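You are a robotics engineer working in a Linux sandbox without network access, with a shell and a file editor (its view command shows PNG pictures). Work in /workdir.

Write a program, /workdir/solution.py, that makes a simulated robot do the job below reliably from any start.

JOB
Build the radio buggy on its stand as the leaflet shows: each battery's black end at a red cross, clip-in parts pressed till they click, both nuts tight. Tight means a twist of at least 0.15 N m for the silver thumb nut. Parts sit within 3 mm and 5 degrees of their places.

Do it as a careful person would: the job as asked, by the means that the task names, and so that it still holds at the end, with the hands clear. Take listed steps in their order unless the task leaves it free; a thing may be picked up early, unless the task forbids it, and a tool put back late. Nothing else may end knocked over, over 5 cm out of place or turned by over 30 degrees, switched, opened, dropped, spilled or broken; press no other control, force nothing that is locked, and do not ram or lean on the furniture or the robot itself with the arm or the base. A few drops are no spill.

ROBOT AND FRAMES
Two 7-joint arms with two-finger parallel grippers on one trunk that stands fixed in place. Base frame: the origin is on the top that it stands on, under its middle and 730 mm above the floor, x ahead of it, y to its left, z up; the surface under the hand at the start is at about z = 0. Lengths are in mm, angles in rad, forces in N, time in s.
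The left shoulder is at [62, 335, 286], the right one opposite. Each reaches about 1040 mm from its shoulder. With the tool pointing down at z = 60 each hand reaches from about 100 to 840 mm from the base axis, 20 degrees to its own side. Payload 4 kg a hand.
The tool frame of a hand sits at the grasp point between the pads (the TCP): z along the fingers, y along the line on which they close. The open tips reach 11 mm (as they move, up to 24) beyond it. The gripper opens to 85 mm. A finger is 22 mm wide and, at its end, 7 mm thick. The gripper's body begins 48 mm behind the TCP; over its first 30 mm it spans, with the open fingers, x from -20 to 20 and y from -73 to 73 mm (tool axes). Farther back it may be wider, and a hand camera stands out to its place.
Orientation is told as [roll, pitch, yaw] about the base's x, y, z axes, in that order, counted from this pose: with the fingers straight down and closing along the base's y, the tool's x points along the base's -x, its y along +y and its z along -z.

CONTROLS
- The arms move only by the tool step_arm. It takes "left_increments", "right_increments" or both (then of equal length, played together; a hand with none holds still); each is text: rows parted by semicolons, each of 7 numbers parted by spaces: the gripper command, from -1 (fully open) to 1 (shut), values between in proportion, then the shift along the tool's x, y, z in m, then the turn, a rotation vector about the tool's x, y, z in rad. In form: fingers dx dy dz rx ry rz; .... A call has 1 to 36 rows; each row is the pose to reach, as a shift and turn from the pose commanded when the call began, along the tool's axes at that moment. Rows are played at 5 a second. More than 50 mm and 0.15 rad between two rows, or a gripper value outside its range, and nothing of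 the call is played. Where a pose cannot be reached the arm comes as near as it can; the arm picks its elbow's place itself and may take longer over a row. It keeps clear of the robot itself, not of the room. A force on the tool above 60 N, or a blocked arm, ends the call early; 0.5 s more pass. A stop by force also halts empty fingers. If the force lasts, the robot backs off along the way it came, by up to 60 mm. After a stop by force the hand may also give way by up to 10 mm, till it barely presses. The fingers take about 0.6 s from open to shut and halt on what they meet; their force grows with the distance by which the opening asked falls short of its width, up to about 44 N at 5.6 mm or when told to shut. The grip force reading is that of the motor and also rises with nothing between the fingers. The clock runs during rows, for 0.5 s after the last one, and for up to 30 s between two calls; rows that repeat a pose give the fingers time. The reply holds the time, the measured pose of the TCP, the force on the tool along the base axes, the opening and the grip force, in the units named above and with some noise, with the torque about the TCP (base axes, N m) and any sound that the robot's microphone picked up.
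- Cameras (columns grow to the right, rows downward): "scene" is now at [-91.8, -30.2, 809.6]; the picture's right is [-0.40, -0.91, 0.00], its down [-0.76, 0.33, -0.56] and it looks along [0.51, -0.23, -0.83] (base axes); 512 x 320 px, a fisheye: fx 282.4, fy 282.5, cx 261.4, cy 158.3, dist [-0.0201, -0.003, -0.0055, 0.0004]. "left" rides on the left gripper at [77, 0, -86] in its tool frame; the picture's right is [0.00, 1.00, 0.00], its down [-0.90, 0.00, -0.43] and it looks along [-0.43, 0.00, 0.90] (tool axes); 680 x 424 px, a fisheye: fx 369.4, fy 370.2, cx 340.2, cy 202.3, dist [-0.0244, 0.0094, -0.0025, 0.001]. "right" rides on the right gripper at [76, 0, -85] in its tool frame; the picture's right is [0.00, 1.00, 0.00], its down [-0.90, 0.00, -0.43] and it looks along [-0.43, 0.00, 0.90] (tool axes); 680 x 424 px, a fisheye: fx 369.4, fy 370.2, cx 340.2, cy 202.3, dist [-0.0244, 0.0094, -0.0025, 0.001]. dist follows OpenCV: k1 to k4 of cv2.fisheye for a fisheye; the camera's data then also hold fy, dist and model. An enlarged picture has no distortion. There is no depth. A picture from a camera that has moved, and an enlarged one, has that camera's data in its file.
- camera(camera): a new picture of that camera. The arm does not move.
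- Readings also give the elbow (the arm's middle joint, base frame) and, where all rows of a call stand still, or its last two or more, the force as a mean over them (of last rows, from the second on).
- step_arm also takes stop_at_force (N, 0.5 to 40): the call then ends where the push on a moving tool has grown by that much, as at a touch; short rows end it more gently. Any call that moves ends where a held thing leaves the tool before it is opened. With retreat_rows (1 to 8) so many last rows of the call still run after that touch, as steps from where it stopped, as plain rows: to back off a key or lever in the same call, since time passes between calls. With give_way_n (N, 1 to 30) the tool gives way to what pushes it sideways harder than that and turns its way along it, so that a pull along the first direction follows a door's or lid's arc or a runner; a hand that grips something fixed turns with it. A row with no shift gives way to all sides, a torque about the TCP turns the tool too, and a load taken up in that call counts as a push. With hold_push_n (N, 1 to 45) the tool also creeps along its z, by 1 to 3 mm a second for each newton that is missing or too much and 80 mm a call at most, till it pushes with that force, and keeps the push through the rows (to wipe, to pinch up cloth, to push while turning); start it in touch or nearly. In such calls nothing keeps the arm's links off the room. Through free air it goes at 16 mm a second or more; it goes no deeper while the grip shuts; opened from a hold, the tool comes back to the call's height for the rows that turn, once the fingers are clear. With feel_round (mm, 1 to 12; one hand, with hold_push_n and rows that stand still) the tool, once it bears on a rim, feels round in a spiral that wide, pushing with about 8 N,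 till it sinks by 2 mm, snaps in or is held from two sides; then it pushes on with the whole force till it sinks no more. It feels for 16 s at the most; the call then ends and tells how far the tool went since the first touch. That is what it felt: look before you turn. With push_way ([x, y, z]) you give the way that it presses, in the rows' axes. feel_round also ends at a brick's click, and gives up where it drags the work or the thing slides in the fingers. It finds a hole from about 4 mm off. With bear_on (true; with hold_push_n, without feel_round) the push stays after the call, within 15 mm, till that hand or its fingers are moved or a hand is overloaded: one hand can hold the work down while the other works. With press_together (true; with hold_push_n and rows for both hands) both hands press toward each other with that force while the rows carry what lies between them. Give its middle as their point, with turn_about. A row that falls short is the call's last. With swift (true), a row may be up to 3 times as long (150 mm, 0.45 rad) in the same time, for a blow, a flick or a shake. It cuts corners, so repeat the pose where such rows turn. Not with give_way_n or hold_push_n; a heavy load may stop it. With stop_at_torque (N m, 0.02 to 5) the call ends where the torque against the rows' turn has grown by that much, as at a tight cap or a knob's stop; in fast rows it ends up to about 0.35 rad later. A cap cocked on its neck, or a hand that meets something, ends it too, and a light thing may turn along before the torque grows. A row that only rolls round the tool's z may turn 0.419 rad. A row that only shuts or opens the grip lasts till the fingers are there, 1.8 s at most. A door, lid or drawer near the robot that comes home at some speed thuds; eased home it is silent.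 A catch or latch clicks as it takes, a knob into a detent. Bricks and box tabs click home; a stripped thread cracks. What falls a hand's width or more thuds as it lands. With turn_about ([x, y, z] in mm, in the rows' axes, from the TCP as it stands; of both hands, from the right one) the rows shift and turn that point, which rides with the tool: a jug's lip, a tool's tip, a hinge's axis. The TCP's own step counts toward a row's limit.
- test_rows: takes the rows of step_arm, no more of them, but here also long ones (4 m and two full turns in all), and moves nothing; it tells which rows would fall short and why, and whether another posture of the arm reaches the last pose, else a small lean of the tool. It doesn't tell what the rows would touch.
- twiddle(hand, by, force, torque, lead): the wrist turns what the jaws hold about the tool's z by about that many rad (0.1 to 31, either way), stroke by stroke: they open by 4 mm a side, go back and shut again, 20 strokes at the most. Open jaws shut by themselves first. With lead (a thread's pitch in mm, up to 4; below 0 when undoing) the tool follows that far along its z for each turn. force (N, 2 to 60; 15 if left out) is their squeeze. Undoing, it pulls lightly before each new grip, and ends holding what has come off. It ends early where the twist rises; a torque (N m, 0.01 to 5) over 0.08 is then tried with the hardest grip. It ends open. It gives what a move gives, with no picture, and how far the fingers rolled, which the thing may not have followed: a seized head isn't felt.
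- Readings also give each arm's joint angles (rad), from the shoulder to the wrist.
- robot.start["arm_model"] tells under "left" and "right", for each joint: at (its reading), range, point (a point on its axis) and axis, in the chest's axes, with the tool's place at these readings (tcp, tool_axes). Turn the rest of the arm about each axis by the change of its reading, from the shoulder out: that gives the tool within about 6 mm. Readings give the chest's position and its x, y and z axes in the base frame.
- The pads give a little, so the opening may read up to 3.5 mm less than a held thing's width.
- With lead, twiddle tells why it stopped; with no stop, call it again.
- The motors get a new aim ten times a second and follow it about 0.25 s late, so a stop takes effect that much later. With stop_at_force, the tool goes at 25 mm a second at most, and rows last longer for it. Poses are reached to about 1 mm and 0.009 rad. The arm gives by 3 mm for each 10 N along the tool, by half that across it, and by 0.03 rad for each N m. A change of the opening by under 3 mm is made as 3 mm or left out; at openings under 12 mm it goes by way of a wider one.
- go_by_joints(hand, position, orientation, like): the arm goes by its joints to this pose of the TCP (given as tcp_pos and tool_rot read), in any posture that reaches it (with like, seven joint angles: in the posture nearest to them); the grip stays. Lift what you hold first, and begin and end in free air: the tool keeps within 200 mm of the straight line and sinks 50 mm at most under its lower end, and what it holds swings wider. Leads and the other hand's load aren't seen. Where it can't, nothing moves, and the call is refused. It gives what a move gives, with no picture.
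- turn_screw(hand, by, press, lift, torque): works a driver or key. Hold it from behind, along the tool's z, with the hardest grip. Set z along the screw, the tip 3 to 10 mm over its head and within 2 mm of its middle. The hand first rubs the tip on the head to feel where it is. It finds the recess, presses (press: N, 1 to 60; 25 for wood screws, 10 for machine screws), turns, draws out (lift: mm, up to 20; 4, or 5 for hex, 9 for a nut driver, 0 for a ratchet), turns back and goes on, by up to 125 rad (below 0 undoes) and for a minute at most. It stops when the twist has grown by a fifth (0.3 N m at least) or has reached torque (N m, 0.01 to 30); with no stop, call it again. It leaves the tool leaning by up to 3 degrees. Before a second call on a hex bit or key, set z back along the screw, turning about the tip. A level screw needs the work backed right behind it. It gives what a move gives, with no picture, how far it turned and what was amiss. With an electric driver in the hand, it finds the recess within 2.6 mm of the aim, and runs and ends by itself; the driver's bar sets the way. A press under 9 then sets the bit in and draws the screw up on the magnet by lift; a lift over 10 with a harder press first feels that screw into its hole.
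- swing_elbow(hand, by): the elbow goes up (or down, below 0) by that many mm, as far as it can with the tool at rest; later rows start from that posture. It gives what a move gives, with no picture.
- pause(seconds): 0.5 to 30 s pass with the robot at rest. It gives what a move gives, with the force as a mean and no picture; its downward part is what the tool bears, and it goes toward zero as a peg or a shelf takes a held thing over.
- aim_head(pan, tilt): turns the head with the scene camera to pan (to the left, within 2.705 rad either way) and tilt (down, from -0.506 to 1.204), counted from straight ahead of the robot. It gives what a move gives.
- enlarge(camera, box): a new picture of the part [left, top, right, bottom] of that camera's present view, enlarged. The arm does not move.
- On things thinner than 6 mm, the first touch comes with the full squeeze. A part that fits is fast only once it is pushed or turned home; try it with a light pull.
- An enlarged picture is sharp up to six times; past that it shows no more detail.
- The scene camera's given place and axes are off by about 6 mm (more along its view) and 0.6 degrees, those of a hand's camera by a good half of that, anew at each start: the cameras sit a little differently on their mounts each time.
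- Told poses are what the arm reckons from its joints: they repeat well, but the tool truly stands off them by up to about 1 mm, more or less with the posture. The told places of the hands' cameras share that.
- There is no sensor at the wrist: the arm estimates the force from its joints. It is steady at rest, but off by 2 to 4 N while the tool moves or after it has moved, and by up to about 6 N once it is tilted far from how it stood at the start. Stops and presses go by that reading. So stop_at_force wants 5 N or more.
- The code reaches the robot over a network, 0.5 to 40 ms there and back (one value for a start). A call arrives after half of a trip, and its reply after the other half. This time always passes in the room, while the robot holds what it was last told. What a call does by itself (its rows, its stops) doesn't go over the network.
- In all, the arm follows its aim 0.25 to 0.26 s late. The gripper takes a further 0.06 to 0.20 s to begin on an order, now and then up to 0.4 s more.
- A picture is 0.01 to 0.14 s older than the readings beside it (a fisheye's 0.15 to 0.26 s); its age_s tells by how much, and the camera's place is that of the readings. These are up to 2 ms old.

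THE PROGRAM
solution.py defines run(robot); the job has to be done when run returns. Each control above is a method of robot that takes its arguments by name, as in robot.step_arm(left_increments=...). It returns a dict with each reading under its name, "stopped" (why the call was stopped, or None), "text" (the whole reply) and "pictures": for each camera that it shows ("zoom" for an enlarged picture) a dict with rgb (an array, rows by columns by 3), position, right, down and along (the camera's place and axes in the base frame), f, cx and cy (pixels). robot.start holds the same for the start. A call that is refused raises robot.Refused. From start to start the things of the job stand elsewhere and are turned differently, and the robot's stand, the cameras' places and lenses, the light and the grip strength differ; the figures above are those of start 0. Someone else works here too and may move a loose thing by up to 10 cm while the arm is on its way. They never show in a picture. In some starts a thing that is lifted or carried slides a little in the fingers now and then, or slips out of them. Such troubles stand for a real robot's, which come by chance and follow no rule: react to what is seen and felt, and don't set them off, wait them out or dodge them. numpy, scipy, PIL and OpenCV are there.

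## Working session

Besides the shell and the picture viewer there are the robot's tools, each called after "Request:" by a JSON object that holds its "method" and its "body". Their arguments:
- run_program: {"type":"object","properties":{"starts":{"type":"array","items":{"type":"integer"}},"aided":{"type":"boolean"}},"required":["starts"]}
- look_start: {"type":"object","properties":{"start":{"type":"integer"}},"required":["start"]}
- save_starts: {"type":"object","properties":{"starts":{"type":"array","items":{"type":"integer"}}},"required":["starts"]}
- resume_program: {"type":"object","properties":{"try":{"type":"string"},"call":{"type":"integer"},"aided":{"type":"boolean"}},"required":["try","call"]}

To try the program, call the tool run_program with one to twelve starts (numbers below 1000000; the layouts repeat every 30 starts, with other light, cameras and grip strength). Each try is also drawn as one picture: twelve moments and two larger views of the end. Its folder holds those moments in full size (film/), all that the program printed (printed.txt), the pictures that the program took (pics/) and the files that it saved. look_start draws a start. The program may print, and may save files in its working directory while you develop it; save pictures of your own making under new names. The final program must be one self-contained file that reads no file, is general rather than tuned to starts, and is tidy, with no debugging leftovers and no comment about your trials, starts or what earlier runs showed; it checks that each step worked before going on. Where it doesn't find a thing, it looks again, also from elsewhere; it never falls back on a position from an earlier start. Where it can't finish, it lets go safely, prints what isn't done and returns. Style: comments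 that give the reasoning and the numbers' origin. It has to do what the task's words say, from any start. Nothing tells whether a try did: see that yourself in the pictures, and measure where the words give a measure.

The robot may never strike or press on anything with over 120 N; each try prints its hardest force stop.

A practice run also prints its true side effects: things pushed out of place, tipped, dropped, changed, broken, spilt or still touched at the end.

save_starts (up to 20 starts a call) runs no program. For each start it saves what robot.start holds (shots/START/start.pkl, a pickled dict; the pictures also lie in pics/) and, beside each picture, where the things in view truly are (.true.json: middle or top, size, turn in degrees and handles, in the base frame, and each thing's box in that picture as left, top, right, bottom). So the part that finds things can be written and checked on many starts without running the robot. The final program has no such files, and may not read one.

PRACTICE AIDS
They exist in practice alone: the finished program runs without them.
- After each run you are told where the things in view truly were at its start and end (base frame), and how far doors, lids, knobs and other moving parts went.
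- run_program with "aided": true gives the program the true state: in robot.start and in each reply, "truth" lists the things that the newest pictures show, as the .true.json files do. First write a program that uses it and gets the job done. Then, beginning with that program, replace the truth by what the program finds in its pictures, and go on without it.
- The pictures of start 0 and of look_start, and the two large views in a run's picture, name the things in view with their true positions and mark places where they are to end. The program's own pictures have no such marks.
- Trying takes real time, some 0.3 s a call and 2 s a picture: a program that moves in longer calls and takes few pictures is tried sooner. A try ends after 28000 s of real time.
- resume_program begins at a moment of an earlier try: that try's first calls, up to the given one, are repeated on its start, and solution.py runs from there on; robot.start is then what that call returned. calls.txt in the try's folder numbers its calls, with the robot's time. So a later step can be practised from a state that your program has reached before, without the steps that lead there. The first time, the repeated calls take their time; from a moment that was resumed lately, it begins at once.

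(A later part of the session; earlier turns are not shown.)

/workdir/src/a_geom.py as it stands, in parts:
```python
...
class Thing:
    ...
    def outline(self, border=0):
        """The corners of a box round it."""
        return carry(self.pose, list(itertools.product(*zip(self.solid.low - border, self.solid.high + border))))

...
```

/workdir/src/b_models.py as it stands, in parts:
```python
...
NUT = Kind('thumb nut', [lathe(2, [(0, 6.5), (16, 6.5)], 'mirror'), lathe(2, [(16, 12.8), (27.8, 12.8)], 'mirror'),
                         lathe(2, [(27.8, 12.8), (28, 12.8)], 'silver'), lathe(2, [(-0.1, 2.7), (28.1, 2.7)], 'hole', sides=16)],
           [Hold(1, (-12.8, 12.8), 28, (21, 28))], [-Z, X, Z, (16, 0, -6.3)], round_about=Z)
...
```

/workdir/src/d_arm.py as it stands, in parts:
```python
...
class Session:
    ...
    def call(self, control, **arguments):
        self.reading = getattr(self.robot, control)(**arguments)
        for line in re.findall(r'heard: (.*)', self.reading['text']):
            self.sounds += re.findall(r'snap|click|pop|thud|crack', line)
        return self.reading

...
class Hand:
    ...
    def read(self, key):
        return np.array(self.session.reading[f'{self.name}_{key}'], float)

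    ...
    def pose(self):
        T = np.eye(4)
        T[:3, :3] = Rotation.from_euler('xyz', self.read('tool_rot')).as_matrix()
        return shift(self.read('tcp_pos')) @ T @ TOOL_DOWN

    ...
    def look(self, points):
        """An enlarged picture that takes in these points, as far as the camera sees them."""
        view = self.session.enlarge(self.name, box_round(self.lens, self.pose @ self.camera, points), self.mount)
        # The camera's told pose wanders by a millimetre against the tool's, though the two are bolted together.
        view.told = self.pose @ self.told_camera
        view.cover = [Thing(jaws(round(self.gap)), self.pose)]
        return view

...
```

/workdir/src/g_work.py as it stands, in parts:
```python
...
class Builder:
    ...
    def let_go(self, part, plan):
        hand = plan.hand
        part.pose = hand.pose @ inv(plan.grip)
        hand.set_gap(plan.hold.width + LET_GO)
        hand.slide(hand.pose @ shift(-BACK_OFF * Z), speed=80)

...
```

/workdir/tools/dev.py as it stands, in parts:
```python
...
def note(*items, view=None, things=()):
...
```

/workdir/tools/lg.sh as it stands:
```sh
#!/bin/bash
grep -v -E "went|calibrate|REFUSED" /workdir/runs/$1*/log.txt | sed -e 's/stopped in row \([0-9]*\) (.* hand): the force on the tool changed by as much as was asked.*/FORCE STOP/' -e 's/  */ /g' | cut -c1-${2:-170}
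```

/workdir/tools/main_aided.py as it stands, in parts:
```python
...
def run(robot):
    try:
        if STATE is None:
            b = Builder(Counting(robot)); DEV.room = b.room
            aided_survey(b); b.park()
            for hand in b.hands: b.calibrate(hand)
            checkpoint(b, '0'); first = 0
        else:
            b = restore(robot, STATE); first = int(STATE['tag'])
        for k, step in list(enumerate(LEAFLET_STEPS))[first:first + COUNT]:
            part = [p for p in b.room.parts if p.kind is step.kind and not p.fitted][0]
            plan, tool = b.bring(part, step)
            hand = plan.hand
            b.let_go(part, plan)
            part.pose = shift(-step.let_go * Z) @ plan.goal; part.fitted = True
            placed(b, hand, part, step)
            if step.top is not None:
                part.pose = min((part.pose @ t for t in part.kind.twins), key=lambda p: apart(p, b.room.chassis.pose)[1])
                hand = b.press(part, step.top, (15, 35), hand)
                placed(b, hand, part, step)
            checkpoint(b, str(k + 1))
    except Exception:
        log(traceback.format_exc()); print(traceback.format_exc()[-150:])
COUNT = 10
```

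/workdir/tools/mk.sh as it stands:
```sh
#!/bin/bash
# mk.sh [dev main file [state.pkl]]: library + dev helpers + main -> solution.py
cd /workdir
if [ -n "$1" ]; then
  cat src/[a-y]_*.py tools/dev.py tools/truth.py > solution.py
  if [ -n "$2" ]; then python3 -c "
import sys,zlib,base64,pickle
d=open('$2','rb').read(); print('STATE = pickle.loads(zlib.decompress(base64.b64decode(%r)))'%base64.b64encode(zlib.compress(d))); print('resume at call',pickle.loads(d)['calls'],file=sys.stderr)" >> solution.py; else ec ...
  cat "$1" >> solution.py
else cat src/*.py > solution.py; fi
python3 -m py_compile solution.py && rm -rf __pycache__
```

```bash
cd /workdir && tools/lg.sh 020 | grep -v -E "approach|eased|look|grasp" | cut -d' ' -f2,4-
```

```text
93 plan rear axle right 1.52 True 0.00 0.00
102 in hand 0.79 [-1.35 -0.19 0.19] [-0.18 -0.58 0.07]
106 in hand 0.80 [ 0.19 0.05 -0.38] [-0.19 -0.56 -0.16]
106 line up 0.72 [ 0.07 0.54 -0.3 ] [-1.08 0.61 18.53] [ 0.23 -0.6 0.4 ]
108 down [0.42 0.11 1.13] [ 1. -2.3 5.8] [ 0.09 -0.04 0.07]
111 placed 0.78 [0.13 0.67 0.5 ] [1.47 0.28 0.22]
2 112 cpu 4
112 plan gearbox cover left 0.64 True 0.00 0.00
121 in hand 0.95 [-0.05 0.05 0.58] [-0.17 -0.32 -0.26]
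125 in hand 0.94 [ 0.34 0.03 -0.48] [-0.36 1.24 -0.17]
125 line up 0.75 [-0.83 0.61 0.23] [-1.35 -0.36 32.78] [0.39 1.05 0.34]
127 in hand 0.94 [ 0.03 0.05 -0.05] [-0.18 -0.11 -0.1 ]
127 line up 0.77 [-0.9 0.7 0.37] [-0.37 0.1 30.2 ] [ 0.11 -0.05 -0.07]
129 down [ 0.13 -0.3 1.2 ] [-1.4 0.5 5.6] [0.09 0.15 0.03]
130 pushed 8 [ 0.23 -0.4 1. ] [-1.6 1.1 7.9]
131 pushed 14 [ 0.33 -0.4 0.8 ] [-2.6 2.7 13.4]
132 <step_arm> heard: snap
132 pushed 20 [ 0.23 -0.3 -0.4 ] [-1.9 4.1 17.1]
133 pushed 28 [ 0.33 -0.4 -0.5 ] [-4.1 7.5 28.5]
137 placed 0.88 [-0.13 -0.51 0.77] [ 0.08 1.43 -1.19]
140 <step_arm> FORCE STOP
140 touch [-0.38 0.3 -0.17] [0.3 1. 1.5]
141 pressed 15 [-0.38 0.2 -0.47] [-1.8 4.6 14.9]
142 pressed 35 [-0.18 0.1 -0.77] [-5.1 10.4 34.7]
144 placed 0.83 [-0.2 -0.31 0.53] [ 0.12 1.23 -1.11]
3 145 cpu 7
145 plan front axle right 1.59 True 0.00 0.00
154 in hand 0.81 [-1.41 0.23 -0.69] [ 0.1 -0.78 0.3 ]
158 in hand 0.78 [0.01 0.13 0.67] [-0.13 1.26 -0.23]
158 line up 0.64 [ 0.06 -1.11 -0.13] [ 0.75 -0.29 16.41] [-0.28 -1.39 0.42]
160 in hand 0.79 [ 0.09 -0.01 -0.14] [-0.12 0. 0.01]
160 line up 0.65 [ 0.56 -0.07 0.74] [-0.94 0.9 13.24] [ 0.06 0.16 -0.31]
162 down [ 0.66 -0. -0.06] [ 0.5 -0.9 3.3] [-0.03 0.37 0.08]
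165 placed 0.75 [0.39 1.19 0.7 ] [-2.01 -0.48 -0.3 ]
4 166 cpu 11
166 plan axle clamp left 0.72 True 0.00 0.00
175 in hand 0.91 [-0.06 0.35 0.36] [ 0.12 -0.74 -0.14]
181 in hand 0.90 [-0.08 0.09 0.02] [-0.04 -0.44 -0.11]
181 line up 0.81 [-0.48 0.45 0.02] [ 0.88 -0.37 14.33] [ 0.09 -0.47 0.43]
183 down [ 0.58 -0.17 0.73] [-0.6 0.6 4.4] [-0.01 0.06 -0.02]
184 pushed 8 [ 0.58 -0.37 0.63] [-0.4 2.7 9. ]
185 pushed 14 [ 0.68 -0.37 0.53] [-1.6 2.9 13.7]
186 <step_arm> heard: snap
186 pushed 20 [ 0.58 -0.07 -0.47] [-1.7 7.8 19.8]
187 pushed 28 [ 0.68 -0.07 -0.47] [-3. 11.1 27.6]
191 placed 0.89 [0.09 0.14 0.27] [-0.14 -0.19 -0.2 ]
194 <step_arm> FORCE STOP
194 touch [-0.35 -0.2 0.03] [0.7 0.7 2.6]
195 pressed 15 [-0.35 -0.2 -0.27] [-1.4 5.6 14.5]
196 pressed 35 [-0.15 -0.2 -0.57] [-5.2 14.8 35.9]
198 placed 0.87 [0.08 1.01 0.07] [ 0.04 -1.26 -0.2 ]
5 199 cpu 15
199 plan battery left 0.05 True 0.00 0.00
208 in hand 0.85 [-0.45 0.53 -0.19] [-0.07 -0.24 -0.23]
213 in hand 0.84 [ 0.18 0.1 -0.17] [-0.11 0.16 0.02]
213 line up 0.83 [-0.33 0.48 0.37] [-0.3 -0.26 19.6 ] [-0.3 -0.11 0.34]
215 down [-0.1 -0.36 4. ] [0.3 1.1 5.2] [ 0.09 0.34 -0.01]
218 placed 0.94 [-0.32 0.09 3.64] [-0.51 1.1 0.19]
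221 <step_arm> heard: snap | FORCE STOP
221 touch [ 0.53 -0.13 -0.17] [0.4 0.5 2.9]
222 pressed 15 [ 1.13 -0.33 -0.57] [-0.4 4.7 16.4]
223 pressed 35 [ 1.33 -0.53 -0.87] [-3.2 10.9 34.6]
225 placed 0.95 [ 0.77 -0.23 0.24] [-2.17 0.36 0.52]
6 226 cpu 16
226 plan battery left 0.10 True 0.00 0.00
235 in hand 0.88 [-0.38 0.43 0.01] [-0.02 -0.38 -0.06]
239 in hand 0.84 [ 0.17 0.27 -0.17] [-0.08 0.18 -0.29]
239 line up 0.86 [0.63 0.1 1.21] [-0.27 0.48 19.15] [0.01 0.07 0.13]
241 down [0.33 0.58 3.55] [-1.5 3.2 3.9] [-0.05 0.07 0.06]
244 placed 0.95 [-0.29 0.48 4.04] [-0.15 -1.38 -0.51]
247 <step_arm> FORCE STOP
247 touch [-0.97 0.14 4.63] [ 0.8 1.8 -0.1]
248 <step_arm> heard: snap
248 pressed 15 [ 0.13 -0.26 -0.77] [-1.8 4.3 14.9]
249 pressed 35 [ 1.13 -0.36 -1.17] [-3.6 9.5 34.9]
251 placed 0.95 [-0.61 0.56 -1.89] [-0.3 -1.87 -0.63]
7 252 cpu 18
252 plan battery left 0.04 True 0.00 0.00
262 in hand 0.84 [-1.01 0.22 -0.16] [-0.03 -0.21 -0.09]
267 in hand 0.82 [-0.14 0.18 0.18] [-0.09 -0.06 -0.17]
267 line up 0.87 [ 0.01 -0.67 -0.28] [ 0.13 0.29 19.78] [0.04 0.19 0.4 ]
269 down [ 0.23 -0.21 8.58] [-0.5 -0.1 0.6] [-0.11 0.01 0.15]
272 placed 0.91 [-0.52 -0.5 4.87] [-0.44 0.25 0.82]
275 <step_arm> heard: snap | FORCE STOP
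275 touch [0.18 0. 3.53] [-0.2 1.1 -0.1]
276 pressed 15 [ 0.58 -0.7 -0.67] [-1. 4.2 15.4]
277 pressed 35 [ 0.98 -0.9 -1.07] [-3. 10.8 35.1]
279 placed 0.90 [ 0.42 0.54 -0.38] [-1.84 -0.93 -0.65]
8 280 cpu 20
280 plan bumper right 0.37 True 0.26 0.26
285 plan bumper right 0.38 True 0.26 0.26
292 in hand 0.98 [-0.09 -0.06 -0.4 ] [0.09 0.79 0.11]
296 in hand 0.96 [-0.21 -0.06 0.57] [-0.18 -0.31 0.06]
296 line up 0.85 [ 0.41 -0.56 0.09] [ 0.07 -0.01 18.1 ] [-0.32 -0.17 0.05]
298 <step_arm> FORCE STOP
298 down [ 0.47 -0.21 0.4 ] [ 1.6 1.1 -0.7] [-0.09 0.41 0.19]
299 pushed 8 [ 0.67 -0.21 0.1 ] [0.6 1.7 6.1]
300 pushed 14 [ 0.77 -0.31 -0.3 ] [-0.1 1.1 13.9]
301 <step_arm> heard: snap
301 pushed 20 [ 0.67 -0.91 -1.2 ] [-1.8 -1.1 21.6]
302 pushed 28 [ 0.77 -0.91 -1.4 ] [-2.1 -1.1 27.5]
306 placed 1.00 [ 0.64 -0.19 -1.04] [1.12 0.36 0.12]
309 <step_arm> FORCE STOP
309 touch [-0.05 0.1 0.13] [ 0.8 -0.1 -0.4]
310 pressed 15 [0.05 0. 0.03] [-1.8 -1. 16.3]
311 pressed 35 [ 0.35 0. -0.17] [-4.1 -2. 33.4]
313 placed 1.00 [ 0.38 0.26 -1.05] [1.04 0.35 0.24]
9 314 cpu 23
314 plan receiver left 2.26 True 0.52 0.52
323 in hand 0.96 [0.01 0.29 0.4 ] [ 0.65 -0.39 -0.8 ]
329 in hand 0.93 [ 0.33 -0.04 -0.51] [ 0.08 -0.38 0.05]
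329 line up 0.89 [-0.91 -0.05 -0.17] [ 0.32 -0.18 13.64] [0.57 0.16 0.13]
331 <step_arm> FORCE STOP
331 down [ 0.02 -0.48 2.74] [2.6 3.4 2.3] [-0.4 0.34 -0.11]
332 pushed 8 [ 0.12 -0.58 2.54] [1.9 4.5 7.5]
333 pushed 14 [ 0.32 -0.88 2.34] [ 1.3 7.5 14.1]
334 <step_arm> heard: snap
334 pushed 20 [ 0.22 -0.48 1.44] [ 0.7 6. 20.1]
335 pushed 28 [ 0.22 -0.48 1.34] [-0.6 8.8 27.4]
339 placed 0.91 [ 0.65 -0.13 1.21] [-2.46 0.59 -0.11]
343 <step_arm> FORCE STOP
343 touch [0.01 0. 0.33] [-0.3 1.1 1.1]
344 pressed 15 [ 0.31 -0.8 0.23] [-3. 6. 14.2]
345 pressed 35 [ 0.41 -0.8 0.13] [-7. 13.4 34.5]
347 placed 0.98 [ 0.45 -0.67 1.51] [-0.43 0.52 0. ]
10 348 cpu 33
348 plan body right 1.50 True 0.52 0.52
357 in hand 0.91 [-0.75 0.39 -0.38] [ 0.43 -0.16 -0.12]
363 in hand 0.86 [-0.37 0.02 0.45] [ 0.04 -0.27 0.06]
363 line up 0.74 [ 0.03 0.26 -0.13] [-0.41 -0.63 24.05] [-0.6 -0.07 -0.11]
365 down [-0.01 -0.03 0.05] [-1.2 0.5 5.1] [-0.13 0.02 0.07]
366 pushed 8 [-0.01 -0.03 0.05] [-1.5 0.3 9. ]
367 pushed 14 [ 0.09 -0.03 0.05] [-2. -0.2 14.2]
371 placed 0.89 [-1.14 -0.02 -0.65] [0.03 0.17 0.09]
11 372 cpu 38
```

```bash
cd /workdir && python3 - <<'E'
s=open('tools/main_aided.py').read()
s=s.replace('''            b.let_go(part, plan)
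''','''            if step.kind is NUT:
                for _ in range(6):
                    r = b.session.call('twiddle', hand=hand.name, by=31, force=15, torque=0.25, lead=0.8)
                    hand.aim = hand.pose
                    note('twiddled', hand.pose[:3, 3] - tool[:3, 3], hand.gap, hand.read('ft_force'), hand.read('wrist_torque'), hand.joints, view=hand.look(part.outline(15)))
                    if 'twist' in r['text']: break
            b.let_go(part, plan)
''')
s=s.replace("COUNT = 10","COUNT = 1")
open('tools/main_aided.py','w').write(s)
E
tools/mk.sh tools/main_aided.py runs/020_start0/state_11.pkl
```

```text
resume at call 372
```

Request:
{"method": "resume_program", "body": {"try": "020_start0", "call": 372, "aided": true}}

```text
start 0: the program ran to its end; ended at 865 s after 25 calls; force stops 0; side effects: none; picture: runs/021_start0/film.png
truly, at the start (base frame, mm): geared rear axle middle [190.0, 74.0, 24.0], turned -95.0 degrees; plain front axle middle [224.0, 175.0, 24.0], turned -74.0 degrees; buggy body middle [208.0, -493.0, 16.0], turned 37.0 degrees; toy motor middle [392.0, 183.0, 8.0], turned -114.0 degrees; gearbox cover middle [401.0, 287.0, 14.0], turned 111.0 degrees; axle clamp middle [540.0, 205.0, 11.0], turned -139.0 degrees; orange battery middle [449.0, 225.0, 7.0], turned -21.0 degrees; orange battery middle [454.0, 120.0, 17.0], turned -178.0 degrees; orange battery middle [368.0, 13.0, 7.0], turned -48.0 degrees; radio receiver middle [221.0, -185.0, 9.0], turned 48.0 degrees; buggy bumper middle [382.0, -263.0, 7.0], turned 176.0 degrees; silver thumb nut middle [364.0, -358.0, 14.0], turned 43.0 degrees; silver thumb nut middle [545.0, -434.0, 14.0], turned -92.0 degrees; buggy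 aerial middle [450.0, -445.0, 58.0], turned -90.0 degrees; buggy wing middle [509.0, -514.0, 12.0], turned 87.0 degrees; buggy leaflet middle [604.0, -147.0, 133.0], turned -88.0 degrees
truly, at the end (base frame, mm): geared rear axle middle [310.0, -68.0, 45.0], turned -89.0 degrees; plain front axle middle [311.0, -232.0, 45.0], turned 91.0 degrees; buggy body middle [310.0, -160.0, 68.0], turned -89.0 degrees; toy motor middle [307.0, -84.0, 45.0], turned -89.0 degrees; gearbox cover middle [309.0, -74.0, 47.0], turned -89.0 degrees; axle clamp middle [311.0, -232.0, 44.0], turned -89.0 degrees; orange battery middle [292.0, -142.0, 39.0], turned -89.0 degrees; orange battery middle [328.0, -142.0, 39.0], turned -89.0 degrees; orange battery middle [310.0, -142.0, 39.0], turned -89.0 degrees; radio receiver middle [310.0, -188.0, 41.0], turned 91.0 degrees; buggy bumper middle [311.0, -265.0, 39.0], turned -89.0 degrees; silver thumb nut middle [310.0, -106.0, 81.0], turned -118.0 degrees; silver thumb nut middle [545.0, -434.0, 14.0], turned -92.0 degrees; buggy wing middle [509.0, -514.0, 12.0], turned 87.0 degrees; buggy chassis middle [310.0, -150.0, 54.0], turned -89.0 degrees; buggy leaflet middle [604.0, -147.0, 133.0], turned -88.0 degrees
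```

```bash
cd /workdir; tools/lg.sh 021 400 
```

```text
 372 0.0 plan thumb nut right 0.13 True 0.00 0.00
 376 649.0 look thumb nut 0.74 [-0.12 0. 0.07] [ 0.07 -0.03 0. ]
 376 649.0 approach 0.16 0.00 19.97
 379 653.6 grasp 26.00 25.60 [-0.24 -0.43 0.43] [-0.5 -0.1 -0.5]
 381 654.7 in hand 0.80 [-0.49 -0.4 -0.26] [-0.09 -0.82 -0.04]
 385 667.2 in hand 0.85 [-0.75 -0.04 1.41] [ 0.1 0.32 -0.02]
 385 667.2 line up 0.95 [-1.59 -0.43 -0.25] [ 0.02 -1.72 20.22] [-0.36 0.27 0.17]
 387 670.7 <step_arm> FORCE STOP
 387 670.7 down [ 0.32 -0.62 4.52] [ 0.2 -0.3 0.6] [-0.07 0.15 0.12]
 388 734.8 <twiddle> fingers rolled: 14.312 | strokes: 6
 389 734.8 twiddled [0.12 0.18 2.92] 38.80 [ 0.6 -0.6 0.4] [ 0.18 -0.02 -0.06] [ 1.65 0.76 1.41 2.17 -0.89 1.04 -3.06]
 390 808.5 <twiddle> fingers rolled: 15.708 | strokes: 6
 391 808.5 twiddled [-0.38 -0.42 3.72] 38.40 [ 2.4 -0.9 -0.4] [0.19 0.25 0.11] [ 1.65 0.75 1.4 2.17 -0.88 1.03 -3.07]
 392 861.1 <twiddle> fingers rolled: 7.854 | strokes: 5 | stopped: the twist at the wrist rose to the torque asked for
 393 861.1 twiddled [ 0.02 -0.52 3.62] 38.40 [0.4 1.5 0. ] [-0.14 0.09 -0.03] [ 1.27 0.43 0.7 2.15 -0.41 0.71 -1.43]
 396 864.1 placed 0.89 [-0.67 0.96 2.53] [-0.33 -0.72 -7.34]
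CHECKPOINT 12 call 397 cpu 3
```

```bash
cd /workdir && ls && wc -l src/* tools/* && ls runs
```

```text
pics
runs
shots
solution.py
src
start0
tools
view
   213 src/a_geom.py
   223 src/b_models.py
   220 src/c_vision.py
   220 src/d_arm.py
   316 src/e_room.py
   240 src/g_work.py
    41 tools/ba.py
   112 tools/base.py
    59 tools/dev.py
     2 tools/lg.sh
     9 tools/m2.py
    39 tools/m_ch.py
    89 tools/m_parts.py
    59 tools/main_aided.py
    69 tools/meas.py
    11 tools/mk.sh
    14 tools/mont.py
    27 tools/o2.py
    13 tools/offline.py
    19 tools/ortho.py
    17 tools/probe.py
    23 tools/shown.py
    15 tools/t_plan.py
    21 tools/t_stage.py
    19 tools/truth.py
  2090 total
002_start1
003_start0
004_start0
005_start0
006_start0
007_start0
008_start0
009_start0
010_start0
011_start0
012_start0
013_start0
014_start0
015_start0
016_start0
017_start0
018_start0
019_start0
020_start0
021_start0
```

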